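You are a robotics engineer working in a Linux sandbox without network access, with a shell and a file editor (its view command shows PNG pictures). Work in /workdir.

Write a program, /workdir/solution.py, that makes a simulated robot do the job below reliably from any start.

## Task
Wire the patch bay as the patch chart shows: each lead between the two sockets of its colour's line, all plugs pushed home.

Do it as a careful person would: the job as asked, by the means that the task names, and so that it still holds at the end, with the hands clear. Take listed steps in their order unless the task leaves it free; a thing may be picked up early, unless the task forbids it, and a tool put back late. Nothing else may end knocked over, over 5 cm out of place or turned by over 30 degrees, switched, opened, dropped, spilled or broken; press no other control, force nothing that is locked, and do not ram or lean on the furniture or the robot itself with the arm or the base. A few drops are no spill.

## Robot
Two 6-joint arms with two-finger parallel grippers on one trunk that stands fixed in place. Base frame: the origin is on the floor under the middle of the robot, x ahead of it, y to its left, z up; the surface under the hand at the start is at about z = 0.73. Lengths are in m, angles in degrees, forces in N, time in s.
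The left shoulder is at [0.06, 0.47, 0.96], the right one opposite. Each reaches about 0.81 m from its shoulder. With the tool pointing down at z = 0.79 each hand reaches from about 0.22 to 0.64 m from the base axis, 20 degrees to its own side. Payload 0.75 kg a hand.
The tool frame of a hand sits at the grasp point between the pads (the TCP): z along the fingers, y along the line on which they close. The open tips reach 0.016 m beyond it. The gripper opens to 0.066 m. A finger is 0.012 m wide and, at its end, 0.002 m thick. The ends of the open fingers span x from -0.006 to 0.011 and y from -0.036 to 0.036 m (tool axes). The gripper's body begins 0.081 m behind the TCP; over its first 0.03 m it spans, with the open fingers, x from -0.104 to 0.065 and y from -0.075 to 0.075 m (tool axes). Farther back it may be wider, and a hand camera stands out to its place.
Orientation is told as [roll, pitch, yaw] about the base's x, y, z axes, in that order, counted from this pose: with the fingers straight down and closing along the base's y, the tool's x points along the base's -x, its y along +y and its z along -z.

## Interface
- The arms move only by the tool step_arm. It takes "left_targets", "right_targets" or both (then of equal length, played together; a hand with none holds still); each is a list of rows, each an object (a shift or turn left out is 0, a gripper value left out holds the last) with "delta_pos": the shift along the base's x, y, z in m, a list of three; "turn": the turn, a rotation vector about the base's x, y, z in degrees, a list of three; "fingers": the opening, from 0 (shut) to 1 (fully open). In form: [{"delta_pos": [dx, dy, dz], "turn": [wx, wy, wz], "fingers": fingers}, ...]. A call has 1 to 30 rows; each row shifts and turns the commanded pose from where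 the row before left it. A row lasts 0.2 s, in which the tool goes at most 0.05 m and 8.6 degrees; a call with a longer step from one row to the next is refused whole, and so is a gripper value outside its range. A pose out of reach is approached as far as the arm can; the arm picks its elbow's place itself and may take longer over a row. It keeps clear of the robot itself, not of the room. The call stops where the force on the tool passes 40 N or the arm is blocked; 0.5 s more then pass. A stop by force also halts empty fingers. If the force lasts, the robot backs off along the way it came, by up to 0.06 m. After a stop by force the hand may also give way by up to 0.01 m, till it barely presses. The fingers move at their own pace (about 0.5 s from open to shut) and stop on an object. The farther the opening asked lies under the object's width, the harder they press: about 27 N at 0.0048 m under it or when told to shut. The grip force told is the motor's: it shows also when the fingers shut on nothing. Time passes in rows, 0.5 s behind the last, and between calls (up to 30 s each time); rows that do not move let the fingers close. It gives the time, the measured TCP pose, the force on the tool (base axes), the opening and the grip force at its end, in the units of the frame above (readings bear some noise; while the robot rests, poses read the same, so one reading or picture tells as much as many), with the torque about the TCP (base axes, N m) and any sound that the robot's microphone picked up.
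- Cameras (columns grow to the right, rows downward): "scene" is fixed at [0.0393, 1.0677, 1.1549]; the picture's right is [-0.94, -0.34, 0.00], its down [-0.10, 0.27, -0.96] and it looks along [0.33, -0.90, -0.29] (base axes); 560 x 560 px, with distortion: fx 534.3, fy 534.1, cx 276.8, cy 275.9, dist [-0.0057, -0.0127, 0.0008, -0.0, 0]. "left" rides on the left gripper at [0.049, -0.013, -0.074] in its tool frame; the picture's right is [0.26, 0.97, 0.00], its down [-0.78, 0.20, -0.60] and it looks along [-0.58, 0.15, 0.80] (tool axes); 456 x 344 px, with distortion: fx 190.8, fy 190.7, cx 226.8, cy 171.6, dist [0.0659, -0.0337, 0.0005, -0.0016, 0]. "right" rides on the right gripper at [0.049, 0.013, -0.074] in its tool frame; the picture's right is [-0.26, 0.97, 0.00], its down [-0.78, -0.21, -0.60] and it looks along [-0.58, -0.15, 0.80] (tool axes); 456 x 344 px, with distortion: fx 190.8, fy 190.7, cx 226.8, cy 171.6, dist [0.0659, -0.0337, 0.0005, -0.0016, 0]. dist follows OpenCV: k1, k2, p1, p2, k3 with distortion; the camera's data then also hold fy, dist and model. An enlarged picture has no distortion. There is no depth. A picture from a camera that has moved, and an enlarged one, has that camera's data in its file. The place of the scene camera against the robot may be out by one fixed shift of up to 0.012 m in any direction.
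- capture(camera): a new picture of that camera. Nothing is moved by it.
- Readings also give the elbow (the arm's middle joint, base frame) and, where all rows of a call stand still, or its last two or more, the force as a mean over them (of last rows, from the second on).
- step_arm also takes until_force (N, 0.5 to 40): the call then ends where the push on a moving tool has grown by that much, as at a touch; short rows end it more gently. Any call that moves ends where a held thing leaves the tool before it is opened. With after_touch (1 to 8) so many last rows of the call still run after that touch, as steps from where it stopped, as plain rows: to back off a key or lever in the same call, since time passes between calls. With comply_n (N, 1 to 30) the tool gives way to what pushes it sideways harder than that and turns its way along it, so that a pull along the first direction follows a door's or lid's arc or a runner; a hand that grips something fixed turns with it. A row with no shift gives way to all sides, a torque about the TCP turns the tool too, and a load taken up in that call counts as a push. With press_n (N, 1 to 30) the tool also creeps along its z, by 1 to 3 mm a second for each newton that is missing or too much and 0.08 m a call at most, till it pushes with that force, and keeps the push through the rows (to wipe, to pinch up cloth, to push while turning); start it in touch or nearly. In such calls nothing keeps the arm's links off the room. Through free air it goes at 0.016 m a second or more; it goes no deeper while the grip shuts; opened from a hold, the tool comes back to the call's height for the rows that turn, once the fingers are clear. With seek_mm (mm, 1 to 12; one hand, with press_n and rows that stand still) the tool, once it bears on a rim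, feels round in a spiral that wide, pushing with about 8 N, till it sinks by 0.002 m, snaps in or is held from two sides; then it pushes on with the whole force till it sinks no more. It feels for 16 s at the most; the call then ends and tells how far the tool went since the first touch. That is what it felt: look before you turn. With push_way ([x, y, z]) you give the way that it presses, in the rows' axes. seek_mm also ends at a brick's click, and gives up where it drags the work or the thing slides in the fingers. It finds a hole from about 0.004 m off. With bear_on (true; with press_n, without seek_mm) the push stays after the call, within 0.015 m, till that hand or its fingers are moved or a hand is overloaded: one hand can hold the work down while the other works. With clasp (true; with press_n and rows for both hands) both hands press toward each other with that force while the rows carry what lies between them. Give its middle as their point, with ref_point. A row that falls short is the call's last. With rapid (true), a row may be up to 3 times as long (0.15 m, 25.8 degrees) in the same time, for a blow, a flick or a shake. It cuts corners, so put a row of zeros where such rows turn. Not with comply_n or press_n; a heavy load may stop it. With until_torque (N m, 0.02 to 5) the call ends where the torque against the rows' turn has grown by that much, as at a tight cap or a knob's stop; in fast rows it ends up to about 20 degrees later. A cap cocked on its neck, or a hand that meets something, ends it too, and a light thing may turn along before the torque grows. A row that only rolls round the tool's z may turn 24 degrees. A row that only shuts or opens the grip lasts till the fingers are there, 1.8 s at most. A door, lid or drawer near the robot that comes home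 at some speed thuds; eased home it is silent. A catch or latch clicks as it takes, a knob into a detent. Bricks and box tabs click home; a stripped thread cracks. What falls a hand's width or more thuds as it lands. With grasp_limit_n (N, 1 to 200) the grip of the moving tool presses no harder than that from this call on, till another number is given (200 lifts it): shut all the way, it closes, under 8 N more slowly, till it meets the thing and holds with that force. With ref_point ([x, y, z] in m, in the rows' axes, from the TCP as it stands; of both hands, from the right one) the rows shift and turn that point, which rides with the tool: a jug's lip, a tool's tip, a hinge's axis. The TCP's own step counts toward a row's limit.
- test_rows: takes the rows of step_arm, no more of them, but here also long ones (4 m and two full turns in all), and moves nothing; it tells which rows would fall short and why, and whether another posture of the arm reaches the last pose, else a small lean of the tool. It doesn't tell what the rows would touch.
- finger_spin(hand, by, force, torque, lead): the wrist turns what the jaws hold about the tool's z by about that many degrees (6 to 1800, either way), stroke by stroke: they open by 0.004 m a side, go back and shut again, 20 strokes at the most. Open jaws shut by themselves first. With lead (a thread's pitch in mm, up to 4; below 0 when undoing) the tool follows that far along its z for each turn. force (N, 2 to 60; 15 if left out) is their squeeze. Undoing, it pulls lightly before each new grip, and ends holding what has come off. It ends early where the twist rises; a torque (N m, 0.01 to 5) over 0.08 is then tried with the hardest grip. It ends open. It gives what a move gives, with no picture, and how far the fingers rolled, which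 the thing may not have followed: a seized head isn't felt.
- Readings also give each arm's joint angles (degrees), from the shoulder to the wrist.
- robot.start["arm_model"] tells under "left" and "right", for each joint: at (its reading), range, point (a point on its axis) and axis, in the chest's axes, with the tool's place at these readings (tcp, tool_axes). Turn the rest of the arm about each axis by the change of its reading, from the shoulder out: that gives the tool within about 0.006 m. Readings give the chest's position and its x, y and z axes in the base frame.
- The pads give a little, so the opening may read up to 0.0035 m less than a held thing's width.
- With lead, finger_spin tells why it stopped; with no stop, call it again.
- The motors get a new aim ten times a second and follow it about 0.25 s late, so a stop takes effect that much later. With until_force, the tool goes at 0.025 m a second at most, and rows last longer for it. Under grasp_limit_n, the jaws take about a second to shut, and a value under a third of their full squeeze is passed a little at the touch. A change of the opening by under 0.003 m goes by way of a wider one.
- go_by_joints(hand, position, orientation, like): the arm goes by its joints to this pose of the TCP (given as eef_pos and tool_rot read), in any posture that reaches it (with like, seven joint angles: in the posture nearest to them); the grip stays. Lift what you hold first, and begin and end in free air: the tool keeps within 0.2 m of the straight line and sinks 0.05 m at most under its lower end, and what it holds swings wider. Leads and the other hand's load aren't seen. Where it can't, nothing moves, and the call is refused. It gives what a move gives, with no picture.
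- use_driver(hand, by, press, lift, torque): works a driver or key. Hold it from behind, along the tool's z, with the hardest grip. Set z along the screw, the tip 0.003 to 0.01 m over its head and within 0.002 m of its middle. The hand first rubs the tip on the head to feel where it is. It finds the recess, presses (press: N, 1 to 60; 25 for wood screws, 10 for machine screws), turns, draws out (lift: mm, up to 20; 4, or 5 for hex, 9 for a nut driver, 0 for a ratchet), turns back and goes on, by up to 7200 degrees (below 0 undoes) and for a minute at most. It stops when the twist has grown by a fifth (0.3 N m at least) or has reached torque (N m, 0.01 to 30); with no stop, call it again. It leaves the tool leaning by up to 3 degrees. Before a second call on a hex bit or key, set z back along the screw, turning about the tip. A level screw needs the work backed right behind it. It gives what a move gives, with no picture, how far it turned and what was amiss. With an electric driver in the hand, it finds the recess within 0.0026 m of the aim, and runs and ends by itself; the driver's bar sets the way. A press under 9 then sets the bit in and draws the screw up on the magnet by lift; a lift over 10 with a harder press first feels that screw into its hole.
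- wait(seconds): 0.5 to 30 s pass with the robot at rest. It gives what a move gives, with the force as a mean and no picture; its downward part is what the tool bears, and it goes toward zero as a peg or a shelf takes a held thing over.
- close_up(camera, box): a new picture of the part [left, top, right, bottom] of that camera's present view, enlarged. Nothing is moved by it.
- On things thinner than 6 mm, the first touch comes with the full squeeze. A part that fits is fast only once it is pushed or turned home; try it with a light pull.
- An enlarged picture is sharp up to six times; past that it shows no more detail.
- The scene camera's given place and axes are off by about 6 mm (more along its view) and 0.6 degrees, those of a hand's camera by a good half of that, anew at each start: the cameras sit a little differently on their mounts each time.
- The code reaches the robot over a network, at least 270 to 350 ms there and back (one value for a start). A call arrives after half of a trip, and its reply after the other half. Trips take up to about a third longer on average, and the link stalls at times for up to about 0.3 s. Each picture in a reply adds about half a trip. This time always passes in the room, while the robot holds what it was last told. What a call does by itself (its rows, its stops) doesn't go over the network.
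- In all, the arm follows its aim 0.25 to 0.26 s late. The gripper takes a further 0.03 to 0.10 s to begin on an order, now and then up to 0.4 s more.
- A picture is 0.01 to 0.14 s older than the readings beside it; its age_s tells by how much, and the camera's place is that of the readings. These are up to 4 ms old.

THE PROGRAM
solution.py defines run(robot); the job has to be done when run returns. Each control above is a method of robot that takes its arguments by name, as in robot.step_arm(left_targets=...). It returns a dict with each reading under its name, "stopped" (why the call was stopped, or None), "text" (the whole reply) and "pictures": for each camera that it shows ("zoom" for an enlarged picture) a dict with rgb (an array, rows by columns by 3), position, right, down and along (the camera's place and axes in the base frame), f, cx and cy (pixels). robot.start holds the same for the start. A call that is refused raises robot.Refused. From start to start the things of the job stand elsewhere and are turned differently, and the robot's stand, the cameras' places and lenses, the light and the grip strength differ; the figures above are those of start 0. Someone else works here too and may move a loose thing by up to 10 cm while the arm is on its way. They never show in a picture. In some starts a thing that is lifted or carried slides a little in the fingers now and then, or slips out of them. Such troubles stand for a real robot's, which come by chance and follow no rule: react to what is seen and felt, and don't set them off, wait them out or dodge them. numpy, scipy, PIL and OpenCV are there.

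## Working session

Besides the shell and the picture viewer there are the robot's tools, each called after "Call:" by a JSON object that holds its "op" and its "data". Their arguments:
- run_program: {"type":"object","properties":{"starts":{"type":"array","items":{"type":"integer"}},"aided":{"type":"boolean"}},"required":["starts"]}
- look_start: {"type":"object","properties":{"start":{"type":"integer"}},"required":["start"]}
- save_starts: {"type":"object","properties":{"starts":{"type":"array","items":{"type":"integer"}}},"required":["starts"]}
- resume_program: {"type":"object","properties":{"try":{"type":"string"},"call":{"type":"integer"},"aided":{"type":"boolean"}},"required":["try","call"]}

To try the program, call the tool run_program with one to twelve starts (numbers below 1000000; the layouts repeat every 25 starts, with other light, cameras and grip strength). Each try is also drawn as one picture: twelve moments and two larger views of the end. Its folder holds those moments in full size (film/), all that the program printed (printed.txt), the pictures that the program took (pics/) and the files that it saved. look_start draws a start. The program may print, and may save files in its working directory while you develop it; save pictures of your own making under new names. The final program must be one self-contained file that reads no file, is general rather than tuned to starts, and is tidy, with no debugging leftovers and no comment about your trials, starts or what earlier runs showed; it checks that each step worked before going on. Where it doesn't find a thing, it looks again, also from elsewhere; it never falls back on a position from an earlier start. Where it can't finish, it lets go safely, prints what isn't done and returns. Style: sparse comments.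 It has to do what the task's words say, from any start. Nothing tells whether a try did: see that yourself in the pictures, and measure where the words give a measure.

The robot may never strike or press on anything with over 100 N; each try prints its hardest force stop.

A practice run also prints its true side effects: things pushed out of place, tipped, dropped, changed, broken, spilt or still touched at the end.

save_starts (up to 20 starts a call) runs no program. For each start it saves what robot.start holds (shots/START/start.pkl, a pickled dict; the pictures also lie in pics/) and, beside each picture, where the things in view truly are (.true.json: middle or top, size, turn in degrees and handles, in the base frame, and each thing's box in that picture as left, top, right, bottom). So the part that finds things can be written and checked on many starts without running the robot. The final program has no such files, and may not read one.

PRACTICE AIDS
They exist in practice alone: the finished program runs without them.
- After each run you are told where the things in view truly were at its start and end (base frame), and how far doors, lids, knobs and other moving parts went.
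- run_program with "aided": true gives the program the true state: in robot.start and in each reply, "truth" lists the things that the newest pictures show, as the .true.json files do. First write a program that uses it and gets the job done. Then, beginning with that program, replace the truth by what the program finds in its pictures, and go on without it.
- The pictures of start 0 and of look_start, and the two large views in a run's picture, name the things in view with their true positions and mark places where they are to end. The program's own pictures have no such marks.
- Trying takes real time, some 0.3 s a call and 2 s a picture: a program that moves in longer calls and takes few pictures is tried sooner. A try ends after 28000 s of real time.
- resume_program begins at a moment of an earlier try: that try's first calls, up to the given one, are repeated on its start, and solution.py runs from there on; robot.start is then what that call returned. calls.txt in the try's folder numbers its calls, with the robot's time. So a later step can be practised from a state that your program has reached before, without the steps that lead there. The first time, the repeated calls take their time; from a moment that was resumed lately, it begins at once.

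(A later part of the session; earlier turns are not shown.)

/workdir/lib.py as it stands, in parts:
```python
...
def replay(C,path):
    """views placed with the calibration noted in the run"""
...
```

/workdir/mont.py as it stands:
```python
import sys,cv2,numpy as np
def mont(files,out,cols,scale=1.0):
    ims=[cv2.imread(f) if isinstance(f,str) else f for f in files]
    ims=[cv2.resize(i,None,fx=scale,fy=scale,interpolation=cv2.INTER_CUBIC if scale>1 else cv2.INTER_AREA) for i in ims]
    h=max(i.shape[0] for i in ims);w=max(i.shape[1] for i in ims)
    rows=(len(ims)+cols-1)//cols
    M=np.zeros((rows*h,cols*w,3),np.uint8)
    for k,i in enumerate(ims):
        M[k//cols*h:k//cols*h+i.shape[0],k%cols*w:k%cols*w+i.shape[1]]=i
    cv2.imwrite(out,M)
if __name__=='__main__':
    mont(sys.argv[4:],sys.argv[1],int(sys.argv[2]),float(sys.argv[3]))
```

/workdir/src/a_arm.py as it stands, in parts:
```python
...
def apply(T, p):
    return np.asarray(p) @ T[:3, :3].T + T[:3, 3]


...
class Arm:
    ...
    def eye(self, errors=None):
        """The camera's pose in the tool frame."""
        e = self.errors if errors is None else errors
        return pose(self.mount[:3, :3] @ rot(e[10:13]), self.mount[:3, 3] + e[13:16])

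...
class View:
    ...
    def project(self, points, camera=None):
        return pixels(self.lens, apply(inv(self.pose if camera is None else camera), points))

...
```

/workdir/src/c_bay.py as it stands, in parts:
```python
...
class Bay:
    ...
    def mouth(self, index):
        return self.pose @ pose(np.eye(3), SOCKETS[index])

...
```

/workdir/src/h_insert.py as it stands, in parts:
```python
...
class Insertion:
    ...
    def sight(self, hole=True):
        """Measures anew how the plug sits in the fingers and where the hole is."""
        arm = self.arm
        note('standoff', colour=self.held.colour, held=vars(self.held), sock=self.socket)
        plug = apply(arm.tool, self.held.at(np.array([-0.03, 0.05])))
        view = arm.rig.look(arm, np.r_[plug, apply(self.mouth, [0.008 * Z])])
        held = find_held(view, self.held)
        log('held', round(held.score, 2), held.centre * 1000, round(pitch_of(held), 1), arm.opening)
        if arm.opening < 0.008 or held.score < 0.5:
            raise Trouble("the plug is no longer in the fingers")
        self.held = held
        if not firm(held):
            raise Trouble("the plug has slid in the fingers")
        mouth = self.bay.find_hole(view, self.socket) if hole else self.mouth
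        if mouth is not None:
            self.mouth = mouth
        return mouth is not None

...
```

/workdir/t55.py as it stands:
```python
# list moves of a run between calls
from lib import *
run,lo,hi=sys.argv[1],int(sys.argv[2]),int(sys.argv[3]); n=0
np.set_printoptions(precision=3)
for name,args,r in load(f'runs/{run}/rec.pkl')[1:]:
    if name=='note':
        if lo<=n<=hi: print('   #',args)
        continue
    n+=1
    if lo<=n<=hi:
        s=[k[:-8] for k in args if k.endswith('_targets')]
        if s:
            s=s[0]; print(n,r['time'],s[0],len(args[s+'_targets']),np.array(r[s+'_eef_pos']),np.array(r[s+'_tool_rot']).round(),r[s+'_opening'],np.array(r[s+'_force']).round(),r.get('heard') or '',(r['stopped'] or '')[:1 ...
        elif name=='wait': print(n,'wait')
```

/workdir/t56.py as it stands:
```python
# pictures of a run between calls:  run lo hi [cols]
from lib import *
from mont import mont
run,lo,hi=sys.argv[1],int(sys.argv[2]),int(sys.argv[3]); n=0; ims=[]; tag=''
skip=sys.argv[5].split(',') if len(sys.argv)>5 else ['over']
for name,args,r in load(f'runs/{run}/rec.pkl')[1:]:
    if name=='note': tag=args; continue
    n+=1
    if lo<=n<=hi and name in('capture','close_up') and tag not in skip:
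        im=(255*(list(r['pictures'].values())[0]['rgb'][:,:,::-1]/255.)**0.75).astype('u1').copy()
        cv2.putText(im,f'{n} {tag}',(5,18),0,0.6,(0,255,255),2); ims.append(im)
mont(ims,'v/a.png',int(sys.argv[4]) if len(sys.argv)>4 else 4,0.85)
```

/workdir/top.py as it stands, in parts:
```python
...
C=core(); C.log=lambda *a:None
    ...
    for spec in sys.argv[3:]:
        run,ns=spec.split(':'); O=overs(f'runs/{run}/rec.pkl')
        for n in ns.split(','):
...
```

```bash
cd /workdir && python3 sumlog.py 018 37 31 40 | cut -c1-230
```

```text
## runs/018_start31
  52    76 yellow drag to R 0 180 0 14 0 [ 0.065 -0.55 ] 85 :
  68   112 green drag to L 0 180 0 35 0 [0.235 0.55 ] -97 :
  84   148 blue trail to R 0 0 0 47 0 [ 0.235 -0.49 ] 90 :
 102   192 red trail to L 0 0 0 69 0 [0.085 0.55 ] -75 :
 120   239 white trail to R 29 0 -15 103 0 [ 0.115 -0.49 ] 75 :
 141   293 orange lift to L 0 0 0 35 0 [ 0.06 -0.05] 60 :
 163   344 orange 7 R 9 22 0 : pc snap seat[-14.5 0. ] 0.96 0.86 (covered yellow by white)
 198   413 white lift to R 5 0 0 94 0 [ 0.11 -0.49] 75 : (covered yellow by white)
 217   457 yellow lift to R 15 180 15 40 0 [0.04 0.09] -45 : !yellow cable cannot be pinched there
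 228   498 orange fan R 5 22 0 : SETDOWN (covered yellow by white)
 247   528 yellow lift to R 25 180 30 35 0 [0.05 0.09] -45 : tight
 269   591 yellow 0 L 0 22 0 : pc snap seat[-14.5 0. ] 0.95 0.8
 304   659 yellow fan L 9 22 0 : SETDOWN !blue cannot be moved
 322   688 blue 1 R 78 15 -10 : !there is no room to lay blue plug down SETDOWN !blue cannot be moved
 344   739 blue 1 R 68 22 0 : !there is no room to lay blue plug down SETDOWN !blue cannot be moved
 366   790 blue 1 R 68 22 0 : p p p pc snap seat[-13.5 0. ] 0.97 0.83
 423   900 blue fan R 10 22 0 : SETDOWN
 444   937 blue fan L 10 22 10 : SETDOWN
 463   969 purple 5 R 25 15 -20 : p pc snap seat[-15. 0.] 0.94 0.9
 505  1044 red 2 L -2 22 0 : pc snap seat[-15. 0.] 0.95 0.83
 538  1104 white 3 R 29 22 10 : !plug has slid in fingers SETDOWN
 569  1162 white 3 R 15 22 0 : !another cable was caught with white plug
 590  1200 white 3 R 29 30 0 : pc snap seat[-15. 0.] 0.97 0.59
 623  1262 green 4 L 8 22 0 : p pc snap seat[-15. 0.] 0.96 0.85
 663  1334 green 10 L 3 22 0 : pc snap seat[-16. 0.] 0.97 0.82
 695  1386 white 13 R 11 22 0 : pc snap seat[-15. 0.] 0.87 0.48
 726  1436 red 8 L -5 22 0 : pc snap seat[-14.5 1. ] 0.98 0.8
 759  1492 purple 15 R 1 22 0 : pc snap seat[-14.5 0. ] 0.97 0.85
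 793  1548 blue 11 L 1 22 0 : !blue plug is not in fingers
 813  1583 blue 11 L 9 22 0 : !another cable was caught with blue plug
 835  1633 blue 11 L 5 22 0 : pc snap seat[-15. 0.5] 0.86 0.72
 869  1704 yellow 9 L 27 22 -20 : pc snap seat[-15. 0.] 0.97 0.85
 903  1759 orange 12 R 11 22 0 : pc snap seat[-14. 0.] 0.96 0.77
setbacks {'orange': 0, 'yellow': 0, 'blue': 0, 'purple': 0, 'red': 0, 'white': 0, 'green': 0}
## runs/018_start37
  52    78 red drag to L 0 0 0 21 0 [0.15 0.53] -90 :
  68   110 blue lift to R 0 180 0 81 0 [ 0.08 -0.55] 75 :
  86   175 purple drag to R 5 0 15 29 0 [ 0.235 -0.49 ] 88 :
 102   207 yellow drag to R 0 0 0 74 0 [ 0.085 -0.49 ] 95 : (covered blue by yellow)
 119   243 yellow trail to R 4 0 0 86 0 [ 0.15 -0.49] 90 : (covered blue by yellow)
 137   291 green drag to L 0 0 0 76 0 [0.15 0.35] -99 : (covered blue by yellow)
 153   320 white lift to L 24 0 15 97 80 [0.23 0.51] -90 : !white cable cannot be pinched there (covered blue by yellow)
 164   366 white lift to R 34 0 30 35 0 [ 0.09 -0.29] 75 : (covered blue by yellow)
 183   413 white lift to R 4 0 -15 161 0 [ 0.185 -0.37 ] 60 : (covered blue by yellow)
 201   478 white lift to R 29 180 -15 137 0 [ 0.18 -0.37] 60 : !white cable cannot be pinched there (covered blue by yellow)
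 212   532 orange lift to L 0 0 0 36 0 [ 0.06 -0.07] 60 : (covered blue by yellow)
 234   590 orange 7 R 8 22 0 : !socket was not seen SETDOWN (covered blue by yellow)
 266   653 orange 7 R 13 22 0 : !socket was not seen SETDOWN (covered blue by yellow)
 297   716 orange 7 R 8 22 0 : !socket was not seen SETDOWN (covered blue by yellow)
 329   782 orange 7 R 7 22 0 : !socket was not seen SETDOWN (covered blue by yellow)
 361   845 orange 7 R 9 22 0 : !socket was not seen SETDOWN (covered blue by yellow)
 393   911 orange 7 R 8 22 0 : !socket was not seen SETDOWN (covered blue by yellow)
 425   975 orange drag to L 10 0 0 11 0 [0.075 0.51 ] -95 : (covered blue by yellow)
 443  1015 yellow lift to R 4 0 0 35 0 [0.09 0.03] -75 :
 464  1069 yellow 0 L 13 22 0 : pc snap seat[-14.5 0. ] 0.94 0.8
 501  1138 white trail to R 0 180 0 83 0 [ 0.15 -0.49] 90 :
 519  1189 green trail to L 0 0 0 96 0 [0.23 0.53] -90 : (covered blue by white)
 537  1232 white trail to R 0 0 0 60 0 [ 0.15 -0.49] 90 : (covered blue by white)
 555  1275 blue lift to R 8 0 0 35 0 [0.04 0.01] -45 :
 575  1319 blue 1 L 7 30 0 : pc snap seat[-15.5 0. ] 0.99 0.81
 611  1384 purple 5 R 5 22 0 : !socket was not seen SETDOWN
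 641  1440 purple 5 R -1 22 0 : p !socket was not seen SETDOWN
 679  1508 purple lift to R 13 180 15 91 0 [ 0.235 -0.33 ] -90 :
 698  1572 orange lift to L 13 0 15 35 0 [ 0.04 -0.13] 45 :
 720  1627 orange 7 R 5 22 0 : !socket was not seen SETDOWN
 751  1689 orange drag to L 4 180 -15 25 0 [0.07 0.55] -93 : !left hand was held back THUD
 773  1753 blue fan L 25 22 0 : !fingers did not close well on blue plug
 792  1781 blue fan L 42 15 0 : SETDOWN
 839  1867 purple 5 R 12 22 0 : !socket was not seen SETDOWN
 871  1935 purple trail to R 8 180 0 56 0 [ 0.235 -0.49 ] 90 : !orange lead was not found !orange lead was not found
 964  2169 purple 5 R 2 22 0 : !socket was not seen SETDOWN
 994  2226 purple 5 R 0 22 0 : !socket was not seen SETDOWN
1025  2282 purple 5 R 2 22 0 : !socket was not seen SETDOWN
1056  2340 purple lift to R 13 180 15 87 0 [ 0.235 -0.31 ] -90 :
1075  2404 red 2 L -2 22 0 : pc snap seat[-14.5 0. ] 0.93 0.88
1108  2460 white 3 R 14 22 0 : !socket was not seen SETDOWN
1140  2520 white 3 L 4 22 0 : p pc pc snap seat[-16. 0.] 0.95 0.6
1188  2604 green 4 L 10 22 -10 : pc snap seat[-14. -0.5] 0.96 0.87
setbacks {None: 4, 'orange': 9, 'yellow': 0, 'blue': 0.0, 'purple': 6, 'red': 0, 'white': 0, 'green': 0}
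## runs/018_start40
  50    69 blue drag to R 0 0 0 33 0 [ 0.15 -0.53] 86 :
  67   103 green drag to L 6 180 0 31 0 [0.15 0.55] -82 :
  84   138 purple drag to R 4 0 15 50 0 [ 0.255 -0.49 ] 93 : (covered red by orange)
 100   190 orange drag to L 5 0 -15 25 0 [0.065 0.55 ] -94 :
 117   223 red drag to L 1 180 0 53 0 [0.075 0.49 ] -82 :
 134   256 yellow drag to R 5 0 -15 39 0 [ 0.04 -0.49] 70 :
 150   290 white lift to L 0 0 0 35 0 [ 0.06 -0.07] 45 :
 171   343 white lift to R 9 180 30 135 15 [ 0.29 -0.27] -90 : !white cable is not where it was
 182   396 white trail to L 8 0 0 91 80 [0.15 0.31] -90 : (covered orange by red) !red cannot be moved
 203   469 orange lift to L 0 180 0 35 0 [ 0.05 -0.09] 45 :
 226   535 orange 7 R 5 22 0 : pc snap seat[-14.5 0. ] 0.95 0.82
 263   607 white lift to L 0 0 0 35 0 [ 0.06 -0.05] 60 :
 286   669 white lift to R 9 0 30 136 15 [ 0.29 -0.27] -90 : !white cable is not where it was
 297   722 white trail to L 8 180 0 107 80 [0.215 0.49 ] -90 : !white cable cannot be pinched there
 310   779 white lift to R 25 180 30 133 15 [ 0.29 -0.27] -90 :
 332   851 yellow lift to R 7 0 -15 37 0 [0.07 0.09] -45 :
 352   897 yellow 0 L 6 22 0 : pc snap seat[-15. -0.5] 0.94 0.77
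 387   965 white lift to R 0 0 0 113 0 [ 0.065 -0.49 ] 75 :
 406  1019 blue lift to R 25 180 30 36 0 [ 0.03 -0.03] 0 :
 426  1075 blue 1 L 10 22 0 : SETDOWN
 447  1113 blue 1 L 0 22 0 : pc snap seat[-15. 0.] 0.98 0.82
 482  1177 purple 5 R 2 22 0 : pc snap seat[-14.5 0. ] 0.97 0.84
 513  1233 red 2 L 7 22 -10 : pc snap seat[-16. -0.5] 0.93 0.85
 546  1289 white 3 R 14 22 10 : pc snap seat[-14. 0.] 0.91 0.61
 578  1344 green 4 L 6 22 0 : pc snap seat[-14.5 0. ] 0.97 0.84
 614  1403 green 10 L 12 22 0 : pc snap seat[-15. 0.5] 0.97 0.83
 647  1456 white 13 R 8 22 0 : p pc snap seat[-14. 0.] 0.84 0.46
 687  1521 red 8 L 6 22 0 : !plug has slid in fingers SETDOWN
 715  1572 red 8 L 2 22 0 : pc pc snap seat[-15.5 0. ] 0.99 0.79
 755  1638 purple 15 R 13 22 0 : pc snap seat[-14. 0.] 0.96 0.87
 786  1686 blue 11 L -1 22 0 : pc snap seat[-15. 0.5] 0.99 0.81
 819  1737 yellow 9 L 31 22 -20 : pc snap seat[-14. 0.5] 0.98 0.8
 853  1791 orange 12 R 5 22 0 : pc snap seat[-15.5 0. ] 0.98 0.75
setbacks {None: 3, 'orange': 0, 'yellow': 0, 'blue': 0, 'purple': 0, 'red': 0, 'white': 0, 'green': 0}
```

```bash
cd /workdir && grep -n "hole\|relocate\|follow\|haul miss" runs/018_start37/log.txt | head -70; python3 t56.py 018_start37 234 262 4
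```

```text
43:[159 t=360.0] relocate [ 0. -1.  0.] 14.7 14.7
44:[159 t=360.0] follow [ 7  5  4  3  2  1  0  6 10  8 15 14 13 12 11  9] [ 0.151 -0.476  0.   ] 0.03186652172967238
51:[172 t=396.5] haul miss 9.684229154660642 [-6.8 -4.4 -1.9]
59:[192 t=467.5] haul miss 9.199435864689095 [-0.4  1.1  3.2]
65:[207 t=526.1] relocate [0. 0. 0.] 14.7 14.7
66:[207 t=526.1] follow [ 7  6  5  4  3  2  1  0 15 14 13 12 11 10  9  8] [-0.004  0.062  0.   ] -0.026335032241083217
75:[221 t=569.6] haul miss 9.987019237315696 [-9.6 13.7 -6.1]
89:[244 t=616.9] haul miss 14.407888718011254 [-11.5  -7.2  -8.2]
90:[245 t=622.7] haul miss 9.369163946102534 [0.  0.5 3.8]
92:[247 t=624.7] hole [-1.55 -5.25] 0.36
94:[249 t=626.8] hole [-2.9   -6.275] 0.36
100:[252 t=630.6] follow [5 4 3] [-0.434  0.355  0.   ] -0.08312562372371954
104:[261 t=647.8] relocate [ -1. -34.   0.] 12.4 14.0
105:[261 t=647.8] follow [ 6  5  4  3  2  1  0  7 14 13 12 11 10  9  8 15] [ 0.689 -0.406  0.   ] 0.07452494496633057
118:[276 t=681.8] haul miss 13.266230044569355 [-7.3 -3.4 -6.1]
120:[279 t=689.3] hole [-3.    -5.075] 0.28
122:[281 t=691.4] hole [-3.775 -5.9  ] 0.27
128:[284 t=695.1] follow [5 4 3] [-1.081  0.207  0.   ] 0.060163697532332576
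132:[292 t=710.5] relocate [ 2. 33.  0.] 12.7 14.3
133:[292 t=710.5] follow [ 4  7  6  5  3  2  1  0 15 14 13 12 11 10  9  8] [ 0.673 -0.212  0.   ] -0.03173389842765394
146:[308 t=746.7] haul miss 10.089773910883483 [15.1  9.3  6.3]
148:[311 t=754.9] hole [-0.625 -0.1  ] 0.25
150:[313 t=757.1] hole [-3.35  -3.375] 0.36
156:[316 t=761.0] follow [5 4 3] [-0.797 -0.062  0.   ] -0.10049704206521293
160:[324 t=776.5] relocate [ 2. 33.  0.] 12.2 13.9
161:[324 t=776.5] follow [ 3  2  1  0  7  6  5  4 12 11 10  9  8 15 14 13] [ 0.681 -0.045  0.   ] 0.06786144963944601
174:[340 t=810.5] haul miss 12.252170250436839 [15.2  8.6  6.3]
175:[341 t=817.6] haul miss 9.30379780078869 [-5.4 -7.7  1.9]
177:[343 t=819.6] hole [-1.4   0.75] 0.22
179:[345 t=821.4] hole [-1.55  0.6 ] 0.26
185:[348 t=825.5] follow [5 4 3] [-1.004  0.167  0.   ] 0.09359155057181048
189:[356 t=840.6] relocate [1. 0. 0.] 15.0 15.0
190:[356 t=840.6] follow [ 7  6  5  4  3  2  1  0 14 15 13 12 11 10  9  8] [ 1.212 -0.062  0.   ] -0.04693633976862556
203:[372 t=875.3] haul miss 9.633586352478998 [15.2  7.8  5.6]
204:[373 t=882.2] haul miss 9.28892207706392 [-4.5 -7.8  2.6]
206:[375 t=884.2] hole [-3.2   -0.875] 0.15
208:[377 t=886.3] hole [ 3.725 -5.6  ] 0.35
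214:[380 t=890.3] follow [5 4 3] [-0.78   0.175  0.   ] 0.1776921177965968
218:[388 t=905.8] relocate [ 2. 33.  0.] 13.0 14.1
219:[388 t=905.8] follow [ 7  6  5  4  3  2  1  0 14 15 13 12 11 10  9  8] [ 0.719 -0.086  0.   ] -0.13764134556349475
232:[404 t=940.5] haul miss 9.651557890740587 [15.1  8.3  5.9]
234:[407 t=949.4] hole [-4.425  0.125] 0.21
236:[409 t=951.5] hole [-3.925 -1.3  ] 0.31
242:[412 t=955.5] follow [5 4 3] [-0.835 -0.097  0.   ] 0.02901440481557507
246:[420 t=970.3] relocate [ 2. 33.  0.] 13.0 14.4
247:[420 t=970.3] follow [ 7  6  5  4  3  2  1  0 15 14 13 12 11 10  9  8] [0.887 0.073 0.   ] -0.07622510582203688
254:[433 t=1004.4] haul miss 19.492295600044955 [-7.  -1.3  2.7]
264:[451 t=1049.2] haul miss 9.020968498666196 [-9.2 -8.8 -4.7]
277:[475 t=1098.0] haul miss 10.599176716280624 [ 0.3 -2.5 -4.3]
278:[476 t=1103.6] haul miss 9.474971819352822 [ 1.7 -0.7  3.3]
280:[478 t=1105.6] hole [ 0.725 -0.125] 0.96
295:[494 t=1132.3] follow [4 3 2 1 9 8] [0.022 0.179 0.   ] -0.07746543470962883
329:[564 t=1304.2] haul miss 10.803888324296926 [-10.5 -12.2  -4.6]
343:[586 t=1346.5] haul miss 14.590672342485785 [ 0.5  0.  -5. ]
345:[589 t=1353.5] hole [0.275 0.1  ] 1.0
359:[604 t=1378.8] follow [5 4 3 2 8 9] [ 0.199 -0.004  0.   ] 0.06447549219040595
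374:[623 t=1412.7] hole [-2.975 -4.325] 0.39
376:[625 t=1414.6] hole [-2.05 -4.25] 0.38
382:[628 t=1418.5] follow [2] [-0.158  0.16   0.   ] 0.01286954211840902
386:[636 t=1433.8] relocate [ 0.   0.  -0.5] 13.8 13.8
387:[636 t=1433.8] follow [ 7  6  5  4  3  2 15 14 13 12 11 10  9  8] [-0.127 -0.317  0.   ] -0.033590655556960405
400:[651 t=1464.2] haul miss 11.992457990521503 [-0.7  1.  -4.7]
402:[654 t=1469.9] hole [-4.7  -5.45] 0.27
404:[656 t=1471.9] hole [-3.275 -6.875] 0.41
411:[663 t=1484.5] hole [-5.675  2.55 ] 0.11
417:[666 t=1488.4] follow [ 2 14] [0.382 0.428 0.   ] 0.45543888830673085
421:[674 t=1502.8] relocate [ 0.  -1.  -0.5] 13.9 13.9
422:[674 t=1502.8] follow [ 7  6  5  4  3  2 15 14 13 12 11 10  9  8] [-0.184 -0.375  0.   ] -0.3260070601673844
429:[687 t=1557.1] haul miss 10.459733338264863 [-8.   0.5 -3.7]
439:[707 t=1608.6] haul miss 11.999843513012362 [-11.5  16.3  -5.8]
```

View /workdir/v/a.png

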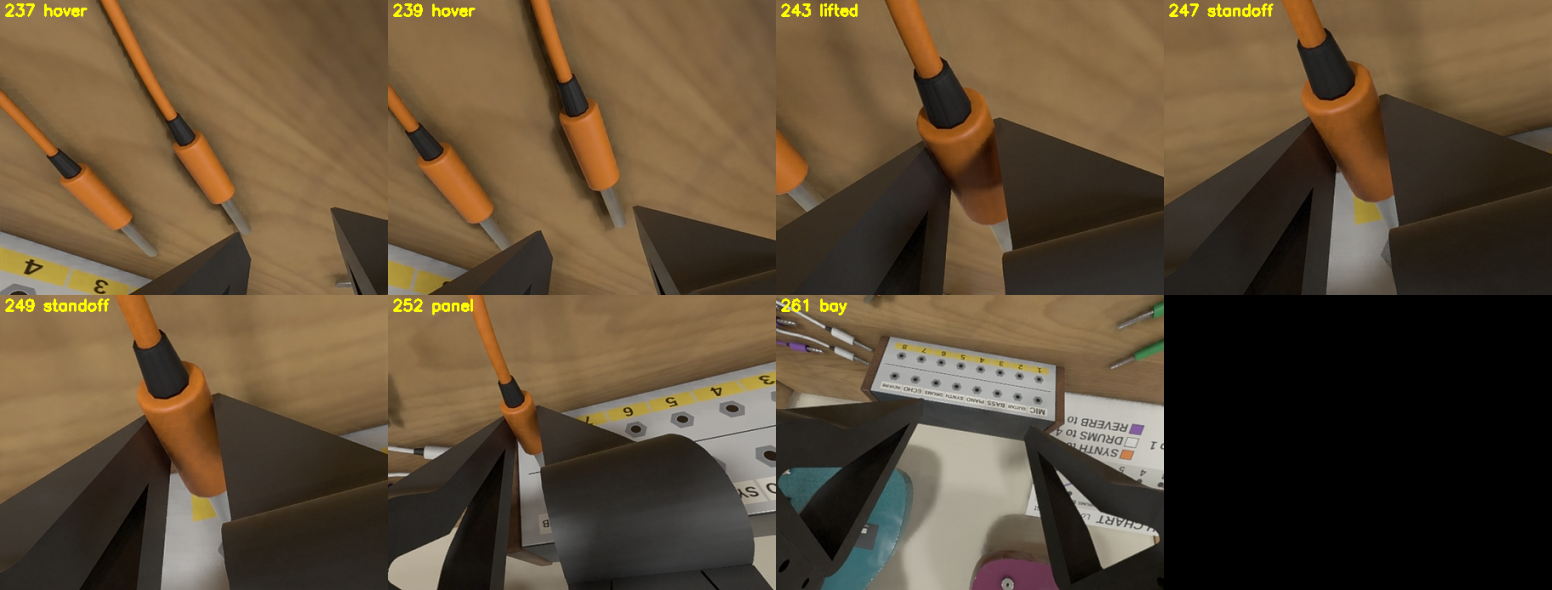

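```bash
cd /workdir && cat lib.py | head -70 && cat > t85.py <<'E'
from top import *
import glob,re
np.set_printoptions(precision=1,suppress=True,linewidth=200)
ims=[]
for d in sorted(glob.glob('runs/018_start*')):
    rig,bay,V=replay(C,d+'/rec.pkl')
    out=[]
    for a in rig.arms:
        out.append((a.side[0],a.mount[:3,3]*1000,a.eye()[:3,3]*1000))
        v=next(v for v in V if v.tag=='standoff' and v.arm is a)
        im=(255*(v.rgb[:,:,::-1]/255.)**0.75).astype('u1').copy()
        ang=np.linspace(0,6.3,30); ring=np.c_[0*ang,np.cos(ang),np.sin(ang)]*0.0035
        for u,w in v.project(C.apply(bay.mouth(v.kw['sock']),ring)): cv2.circle(im,(int(u),int(w)),1,(0,255,0),-1)
        cv2.putText(im,f'{d[-2:]} {a.side} {v.n}',(5,20),0,0.7,(0,255,255),2); ims.append(im)
    print(d,out)
mont(ims,'v/a.png',5,0.8)
E
python3 t85.py
```

```text
import pickle,cv2,numpy as np,glob,sys
np.set_printoptions(precision=4,suppress=True,linewidth=170)
def load(path):
    out=[]
    with open(path,'rb') as f:
        while True:
            try: e=pickle.load(f)
            except Exception: break
            if e[0]!='note':
                for p in e[2].get('pictures',{}).values(): p['rgb']=cv2.imdecode(np.frombuffer(p.pop('png'),'u1'),1)
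            out.append(e)
    return out
def core():
    import types
    m=types.ModuleType('core'); sys.modules['core']=m
    for f in sorted(glob.glob('/workdir/src/[a-w]_*.py')): exec(compile(open(f).read(),f,'exec'),m.__dict__)
    m.log=lambda *a: print('   ',*a); m.note=lambda *a,**k: None
    return m
class Fake:
    def __init__(s,start): s.start=start
def views(C,path):
    """all hand views of a record, with the latest note"""
    log=load(path); rig=C.Rig(Fake(log[0][2])); out=[]; tag=None;n=0;kw={}
    for name,args,r in log[1:]:
        if name=='note': tag=args;kw=r; continue
        n+=1
        if 'left_eef_pos' in r:
            rig.state.update(r)
            for a in rig.arms: a.update()
        if name in('capture','close_up') and args['camera']!='scene':
            a=rig.arms[args['camera']=='right']; v=C.View(a,list(r['pictures'].values())[0]); v.tag=tag; v.n=n; v.kw=kw; out.append(v)
    return rig,out
def draw(C,im,v,p,col=(255,0,255),txt=None,k=1):
    px=v.project(p.at(np.array([-0.015,0.015,0.045])))*k
    a,b,c=[tuple(np.clip(q,-9999,9999).round().astype(int).tolist()) for q in px]
    cv2.line(im,a,c,col,1,cv2.LINE_AA); cv2.circle(im,c,2,col,-1); cv2.circle(im,a,1,(0,255,255),-1); cv2.circle(im,b,1,(0,255,255),-1)
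    cv2.putText(im,txt or f'{p.colour[0]}{p.score*100:.0f}',(a[0]+3,a[1]+14),0,0.4,(255,255,255),1,cv2.LINE_AA)
def replay(C,path):
    """views placed with the calibration noted in the run"""
    rig,V=views(C,path); bay=C.Bay(rig)
    for e in load(path):
        if e[0]=='note' and e[1]=='calibrated':
            for a,er,w in zip(rig.arms,e[2]['errors'],e[2]['white']): a.errors=er; a.white=w
            bay.place=e[2]['place']; break
    for v in V: v.place()
    return rig,bay,V
def bright(v,g=0.75): return (255*(v.rgb[:,:,::-1]/255.)**g).astype('u1').copy()
def scenes(path):
    out=[];tag=None
    for name,args,r in load(path)[1:]:
        if name=='note': tag=r.get('what',args)
        elif args.get('camera')=='scene':
            im=(255*(list(r['pictures'].values())[0]['rgb'][:,:,::-1]/255.)**0.7).astype('u1').copy(); cv2.putText(im,str(tag),(5,25),0,0.9,(0,255,255),2); out.append(im)
    return out
runs/018_start26 [('l', array([ 49.3, -12.5, -73.8]), array([ 45.5, -12.6, -71.6])), ('r', array([ 48.4,  12.1, -74.5]), array([ 51.8,  13.6, -78. ]))]
runs/018_start27 [('l', array([ 48.8, -12.4, -73.7]), array([ 47.3, -12. , -76.4])), ('r', array([ 48.7,  12. , -74.5]), array([ 50.5,  13.7, -72.9]))]
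runs/018_start29 [('l', array([ 49. , -13.2, -74. ]), array([ 47.4, -13.3, -76.8])), ('r', array([ 47.6,  12.8, -74.9]), array([ 42.1,   9.3, -72.7]))]
runs/018_start30 [('l', array([ 48. , -13.3, -73.8]), array([ 49.2, -11.9, -74.6])), ('r', array([ 48.3,  13.6, -74.6]), array([ 53.3,  11.4, -74.4]))]
runs/018_start31 [('l', array([ 48.8, -12.5, -73.8]), array([ 51.4, -11.1, -78. ])), ('r', array([ 48.3,  12.2, -74.6]), array([ 50.8,  11.5, -73.8]))]
runs/018_start32 [('l', array([ 48.6, -12.4, -73.5]), array([ 47.8, -15.3, -71.2])), ('r', array([ 48.8,  12.2, -74.1]), array([ 45.2,  12.2, -71.2]))]
runs/018_start37 [('l', array([ 48.3, -12. , -73.7]), array([ 47.5, -12.9, -73.1])), ('r', array([ 49.5,  12.5, -74.5]), array([ 47.4,  16.8, -70.3]))]
runs/018_start38 [('l', array([ 48.9, -12.6, -73.8]), array([ 46.2, -13.3, -69.7])), ('r', array([ 48.7,  12.1, -74.3]), array([ 49. ,  12.8, -78.7]))]
runs/018_start39 [('l', array([ 48.9, -13.2, -73.8]), array([ 48.5, -11.2, -74.9])), ('r', array([ 47.6,  12.8, -74.4]), array([ 49.3,  13.3, -74.2]))]
runs/018_start40 [('l', array([ 49. , -13.1, -73.6]), array([ 54.4, -16.2, -75.9])), ('r', array([ 48.2,  12.3, -74.3]), array([ 48.2,  13.4, -77.6]))]
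```

View /workdir/v/a.png

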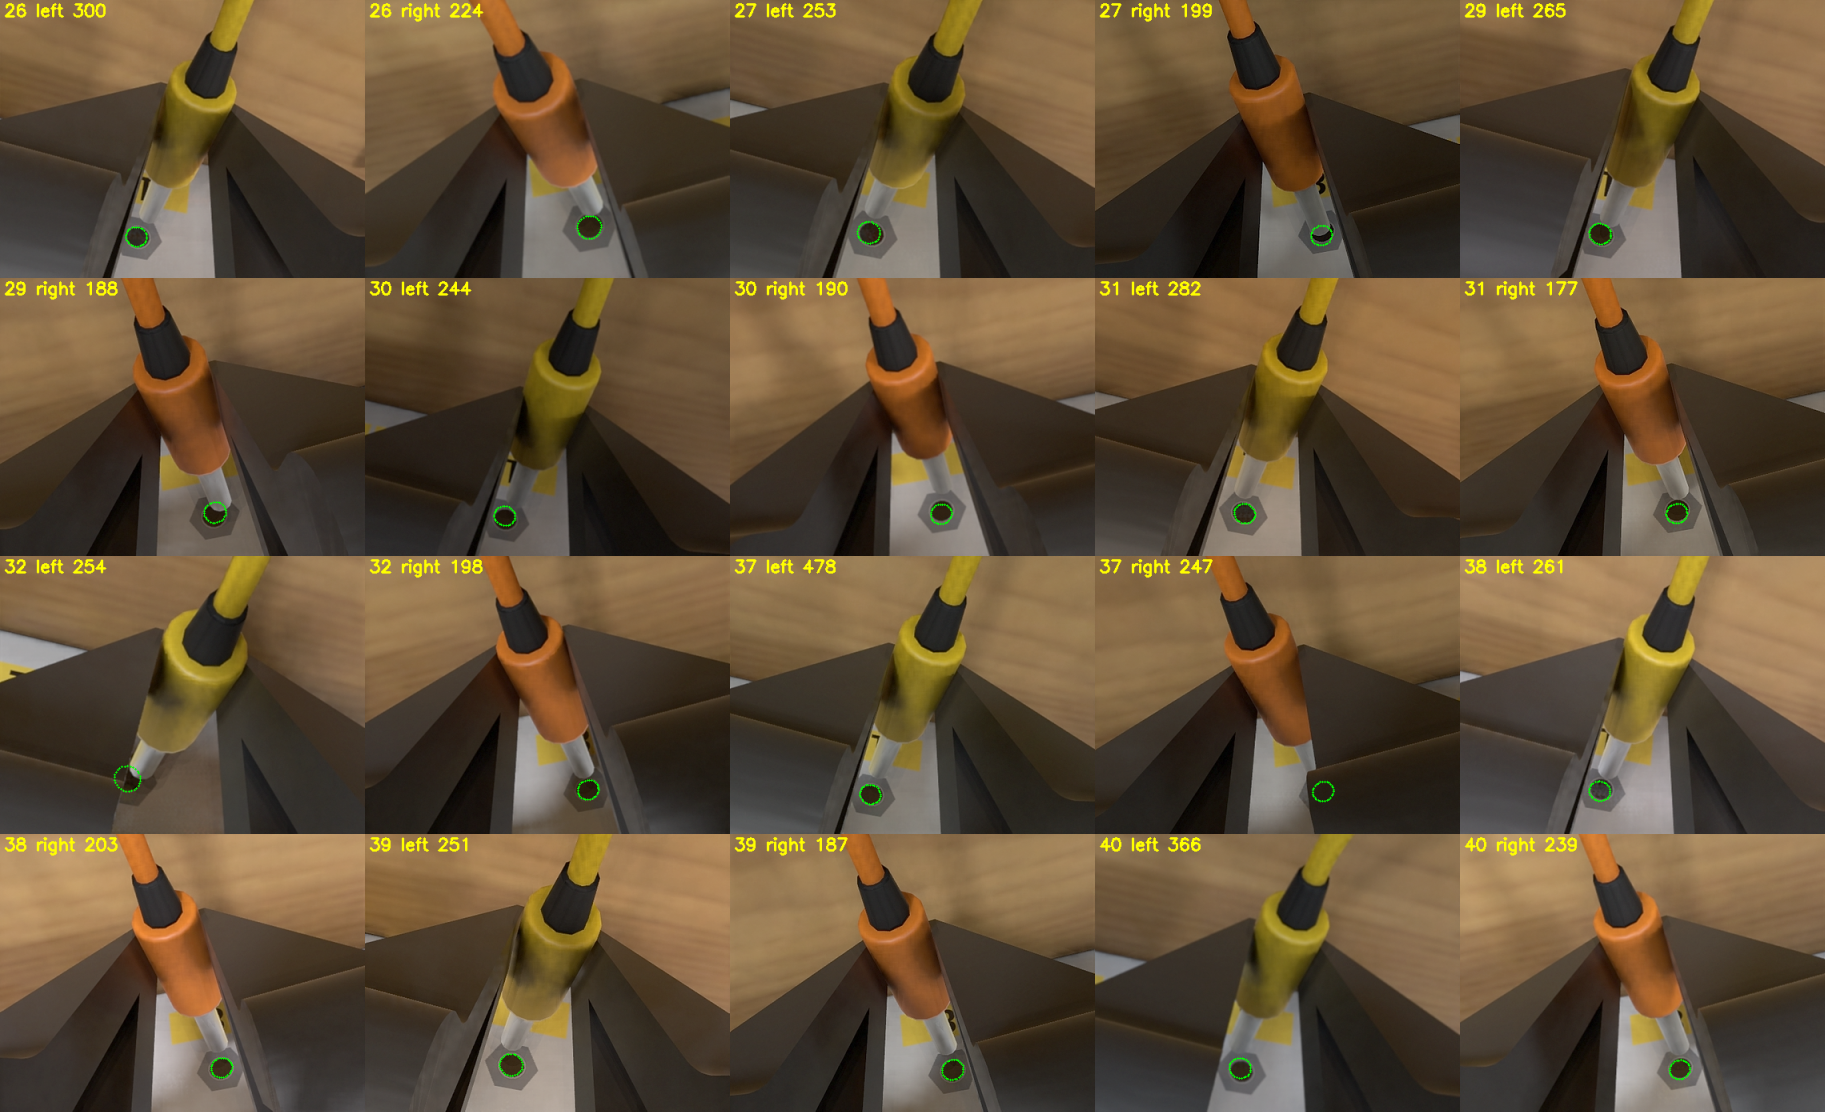

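```bash
cd /workdir && awk -F'[][ ]' '$2>=750 && $2<=772' runs/018_start37/log.txt | cut -c1-200 | head -30; python3 t55.py 018_start37 751 768; grep -h " hole " runs/016_*/log.txt runs/018_*/log.txt | python3 -c "
import sys,re,numpy as np
R=[[float(x) for x in re.findall(r'-?\d+\.\d*',l.split('hole')[1])] for l in sys.stdin]
R=np.array(R); d=np.hypot(R[:,0],R[:,1])
for lo in np.arange(0,1.01,0.1):
    m=(R[:,2]>=lo)&(R[:,2]<lo+0.1); print(round(lo,1),m.sum(),np.sort(d[m])[-8:].round(1))
"; grep -h "haul miss" runs/018_*/log.txt | sed 's/.*haul miss//' | sort -rn | head -20; grep -c "held back" runs/018_*/log.txt
```

```text
[751 t=1689.2] berth blue [array([11.03 , 18.421])]
[751 t=1689.2] ===== orange drag to left 4 180 -15 25 0 [0.07 0.55] -93
[754 t=1715.9] cord -2.0 0.0 0.98
[755 t=1718.3] pinch down [ 2.191 -1.093 -3.54 ] [-3.6  6.1  7.8]
[756 t=1719.5] pinched 3.8892393092568867 0.0034
[757 t=1720.8] pinch up 0.0033
[760 t=1729.7] haul miss 22.07807986220633 [-6.6 -2.   1.7]
[761 t=1736.6] TROUBLE <run_path>.Trouble: the left hand was held back
[761 t=1736.6] let go 0.0041 6.3
[764 t=1742.4]    step_arm None ['heard: thud']
[768 t=1748.0] relocate [0. 0. 0.] 14.3 14.3
[768 t=1748.0] follow [ 7  6  5  4  3  2 15 14 13 12 11 10  9  8] [-0.135 -0.194  0.   ] -0.08690782099178053
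   # shift
752 1712.1 r 4 [ 0.311 -0.42   1.102] [ 1. -0. 17.] 0.0657 [7. 2. 5.]  
753 1715.9 l 15 [ 0.271 -0.085  0.778] [-3. 13. 75.] 0.0186 [-4. 14.  2.]  
   # cord
755 1718.3 l 5 [ 0.276 -0.094  0.747] [-4. 16. 76.] 0.0186 [-4.  6.  8.]  
756 1719.5 l 1 [ 0.276 -0.095  0.747] [-4. 16. 76.] 0.0034 [-4.  8.  7.]  
757 1720.8 l 2 [ 0.274 -0.09   0.752] [-3. 15. 75.] 0.0033 [ 2. -4. -6.]  
758 1721.8 l 1 [ 0.275 -0.091  0.754] [-3. 15. 75.] 0.0041 [ 1. -1. -5.]  
759 1728.8 l 30 [0.331 0.507 0.781] [ 1. 15.  3.] 0.0041 [-6. -2.  2.]  
760 1729.7 l 1 [0.333 0.525 0.781] [ 1. 15.  3.] 0.0041 [-7. -2.  2.]  
761 1736.6 l 30 [ 0.279 -0.082  0.747] [-2. 13. 75.] 0.0041 [-5. 16.  7.]  
762 1737.8 l 1 [ 0.275 -0.083  0.747] [-2. 13. 75.] 0.0215 [-4. 10.  8.]  
763 1738.9 l 2 [ 0.276 -0.083  0.766] [-2. 12. 75.] 0.0221 [ 0.  1. -6.]  
764 1742.4 l 13 [0.326 0.299 1.119] [  1.  -1. -13.] 0.0221 [-1. -0. -4.] thud 
765 1743.6 l 1 [0.326 0.3   1.122] [  1.  -1. -13.] 0.0662 [-2. -1. -4.]  
766 1745.2 r 4 [ 0.314 -0.286  1.095] [ 0.  0. 18.] 0.0657 [-5. -4. -4.]  
767 1748.0 l 10 [0.325 0.023 0.938] [ -2. -40. -12.] 0.0662 [-2.  9. -0.]  
   # bay
0.0 1 [5.8]
0.1 7 [2.6 3.1 3.3 3.8 6.  6.2 6.7]
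0.2 18 [4.7 4.7 5.9 6.3 6.4 7.  7.2 7.4]
0.3 10 [4.1 4.7 4.8 5.2 5.2 5.5 6.7 6.9]
0.4 1 [7.6]
0.5 6 [0.6 0.7 0.7 0.8 4.9 5.6]
0.6 17 [0.7 0.8 0.8 1.  1.1 1.2 1.5 6.6]
0.7 34 [1.  1.  1.  1.1 1.3 1.4 1.4 5.9]
0.8 53 [1.  1.1 1.1 1.1 1.1 1.3 1.4 1.5]
0.9 94 [1.2 1.2 1.2 1.3 1.4 1.6 5.8 5.9]
1.0 100 [1.1 1.2 1.2 1.3 1.4 1.4 1.6 3.7]
 22.07807986220633 [-6.6 -2.   1.7]
 21.235878049420354 [ 1.1 -0.7 -5.4]
 20.899962020994526 [-15.2  -1.7  -8.8]
 19.841304902684243 [-13.3  -5.3  -6.1]
 19.492295600044955 [-7.  -1.3  2.7]
 18.357806044289458 [-13.6  -5.4  -7.9]
 17.730326347224167 [-14.   -2.4  -7.9]
 17.018667010593827 [-7.8 -3.1 -2.3]
 16.71752995315843 [-14.7  -8.8  -8.6]
 16.367263316637352 [ -7.8 -16.9  -4.8]
 16.07152585190839 [ 7.3  1.3 -4.4]
 15.933060983340338 [ -9.5 -15.1  -5. ]
 15.406914138854857 [-6.9 -8.   1.3]
 15.149977532289206 [-11.3 -16.2  -5.1]
 14.897614732631085 [-10.1  -7.1  -5.6]
 14.790197886506647 [1.2 1.  2.9]
 14.787990723642322 [-10.8   6.7  -6. ]
 14.771520132324312 [-10.2  -7.8  -6.6]
 14.691111614175737 [-12.5 -17.8  -7.1]
 14.686736332020953 [ 0.2  0.7 -5.1]
runs/018_start26/log.txt:1
runs/018_start27/log.txt:0
runs/018_start29/log.txt:0
runs/018_start30/log.txt:0
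runs/018_start31/log.txt:0
runs/018_start32/log.txt:1
runs/018_start37/log.txt:1
runs/018_start38/log.txt:0
runs/018_start39/log.txt:0
runs/018_start40/log.txt:0
```

```bash
cd /workdir && python3 sumlog.py 018 26 27 29 30 32 38 39 | sed -E 's/ pc snap seat\[[^]]*\] [0-9.]+ [0-9.]+/ ok/' | grep -E "##|!|STOP|THUD|POP|tight|SETDOWN|tug|p p" | cut -c1-220; grep -h HOME runs/018_*/log.txt | cut -c1-90
```

```text
## runs/018_start26
 245   566 red trail to L 0 180 0 50 0 [0.235 0.49 ] -90 : (covered yellow by white) !white cannot be moved
 286   699 yellow 0 L 5 22 0 : ok (covered blue by white) !white cannot be moved
 340   832 blue 1 L 9 22 0 : !left hand was held back SETDOWN
## runs/018_start27
 600  1163 purple 15 R 6 22 0 : SETDOWN
## runs/018_start29
 216   425 yellow lift to R 18 0 30 55 0 [0.03 0.05] -30 : !yellow cable cannot be pinched there
 227   471 yellow lift to R 25 180 30 48 0 [0.04 0.05] -30 : STOP(stopped in row 1 (right hand): th)
 306   668 blue 1 L 12 22 0 : !fingers did not close well on blue plug THUD
 361   775 purple 5 R 44 15 -20 : pc STOP(stopped in row 4 (right hand): th) seat[-16.5 0. ] 0.93 0.86
## runs/018_start30
 154   328 orange lift to L 0 0 0 35 0 [0.04 0.03] 45 : STOP(stopped in row 1 (left hand): the)
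 271   596 yellow fan L 8 22 0 : SETDOWN (covered blue by white)
 361   784 purple 5 R 17 22 -10 : SETDOWN
 483  1007 green 4 L 32 22 0 : SETDOWN
## runs/018_start32
 105   193 white trail to R 21 180 -15 58 0 [ 0.32 -0.51] 105 : !white cable is not where it was
 159   346 orange 7 R 9 22 0 : !right hand was held back SETDOWN
 277   605 yellow fan R 17 30 0 : SETDOWN
## runs/018_start38
  68   108 yellow drag to R 2 0 0 18 0 [ 0.065 -0.51 ] 95 : STOP(stopped in row 1 (right hand): th)
 284   597 yellow fan L 5 22 0 : SETDOWN (covered blue by white) !white cannot be moved
## runs/018_start39
 291   640 blue 1 L 11 22 0 : !fingers did not close well on blue plug THUD
 680  1287 orange 12 R 16 22 0 : p pc ok
[801 t=1661.6] HOME [0, 1, 2, 3, 4, 5, 7, 8, 9, 10, 11, 12, 13, 15] setbacks {'orange': 0,
[748 t=1393.2] HOME [0, 1, 2, 3, 4, 5, 7, 8, 9, 10, 11, 12, 13, 15] setbacks {'orange': 0,
[754 t=1437.9] HOME [0, 1, 2, 3, 4, 5, 7, 8, 9, 10, 11, 12, 13, 15] setbacks {'orange': 0,
[765 t=1486.6] HOME [0, 1, 2, 3, 4, 5, 7, 8, 9, 10, 11, 12, 13, 15] setbacks {'orange': 0,
[936 t=1812.5] HOME [0, 1, 2, 3, 4, 5, 7, 8, 9, 10, 11, 12, 13, 15] setbacks {'orange': 0,
[752 t=1446.8] HOME [0, 1, 2, 3, 4, 5, 7, 8, 9, 10, 11, 12, 13, 15] setbacks {None: 1, 'or
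[1220 t=2659.4] HOME [0, 1, 2, 3, 4] setbacks {None: 4, 'orange': 9, 'yellow': 0, 'blue': 
[743 t=1380.5] HOME [0, 1, 2, 3, 4, 5, 7, 8, 9, 10, 11, 12, 13, 15] setbacks {'orange': 0,
[726 t=1361.2] HOME [0, 1, 2, 3, 4, 5, 7, 8, 9, 10, 11, 12, 13, 15] setbacks {'orange': 0,
[886 t=1842.9] HOME [0, 1, 2, 3, 4, 5, 7, 8, 9, 10, 11, 12, 13, 15] setbacks {None: 3, 'or
```

```bash
cd /workdir && ls runs/018_start31 runs/018_start31/film | head -40
```

```text
runs/018_start31:
calls.txt
film
film.png
log.txt
pics
printed.txt
rec.pkl
solution.py

runs/018_start31/film:
00_0s.png
01_39s.png
02_105s.png
03_176s.png
04_274s.png
05_429s.png
06_616s.png
07_945s.png
08_1112s.png
09_1298s.png
10_1601s.png
11_1815s.png
```

```bash
cd /workdir && cat > t86.py <<'E'
import cv2,glob,sys,numpy as np
from mont import mont
ims=[]
for d in sorted(glob.glob(f'runs/{sys.argv[1]}_start*')):
    im=cv2.imread(d+'/film.png'); print(d,im.shape,cv2.imread(sorted(glob.glob(d+'/film/*'))[-1]).shape)
    break
E
python3 t86.py 018
```

```text
runs/018_start26 (1000, 1280, 3) (400, 640, 3)
```

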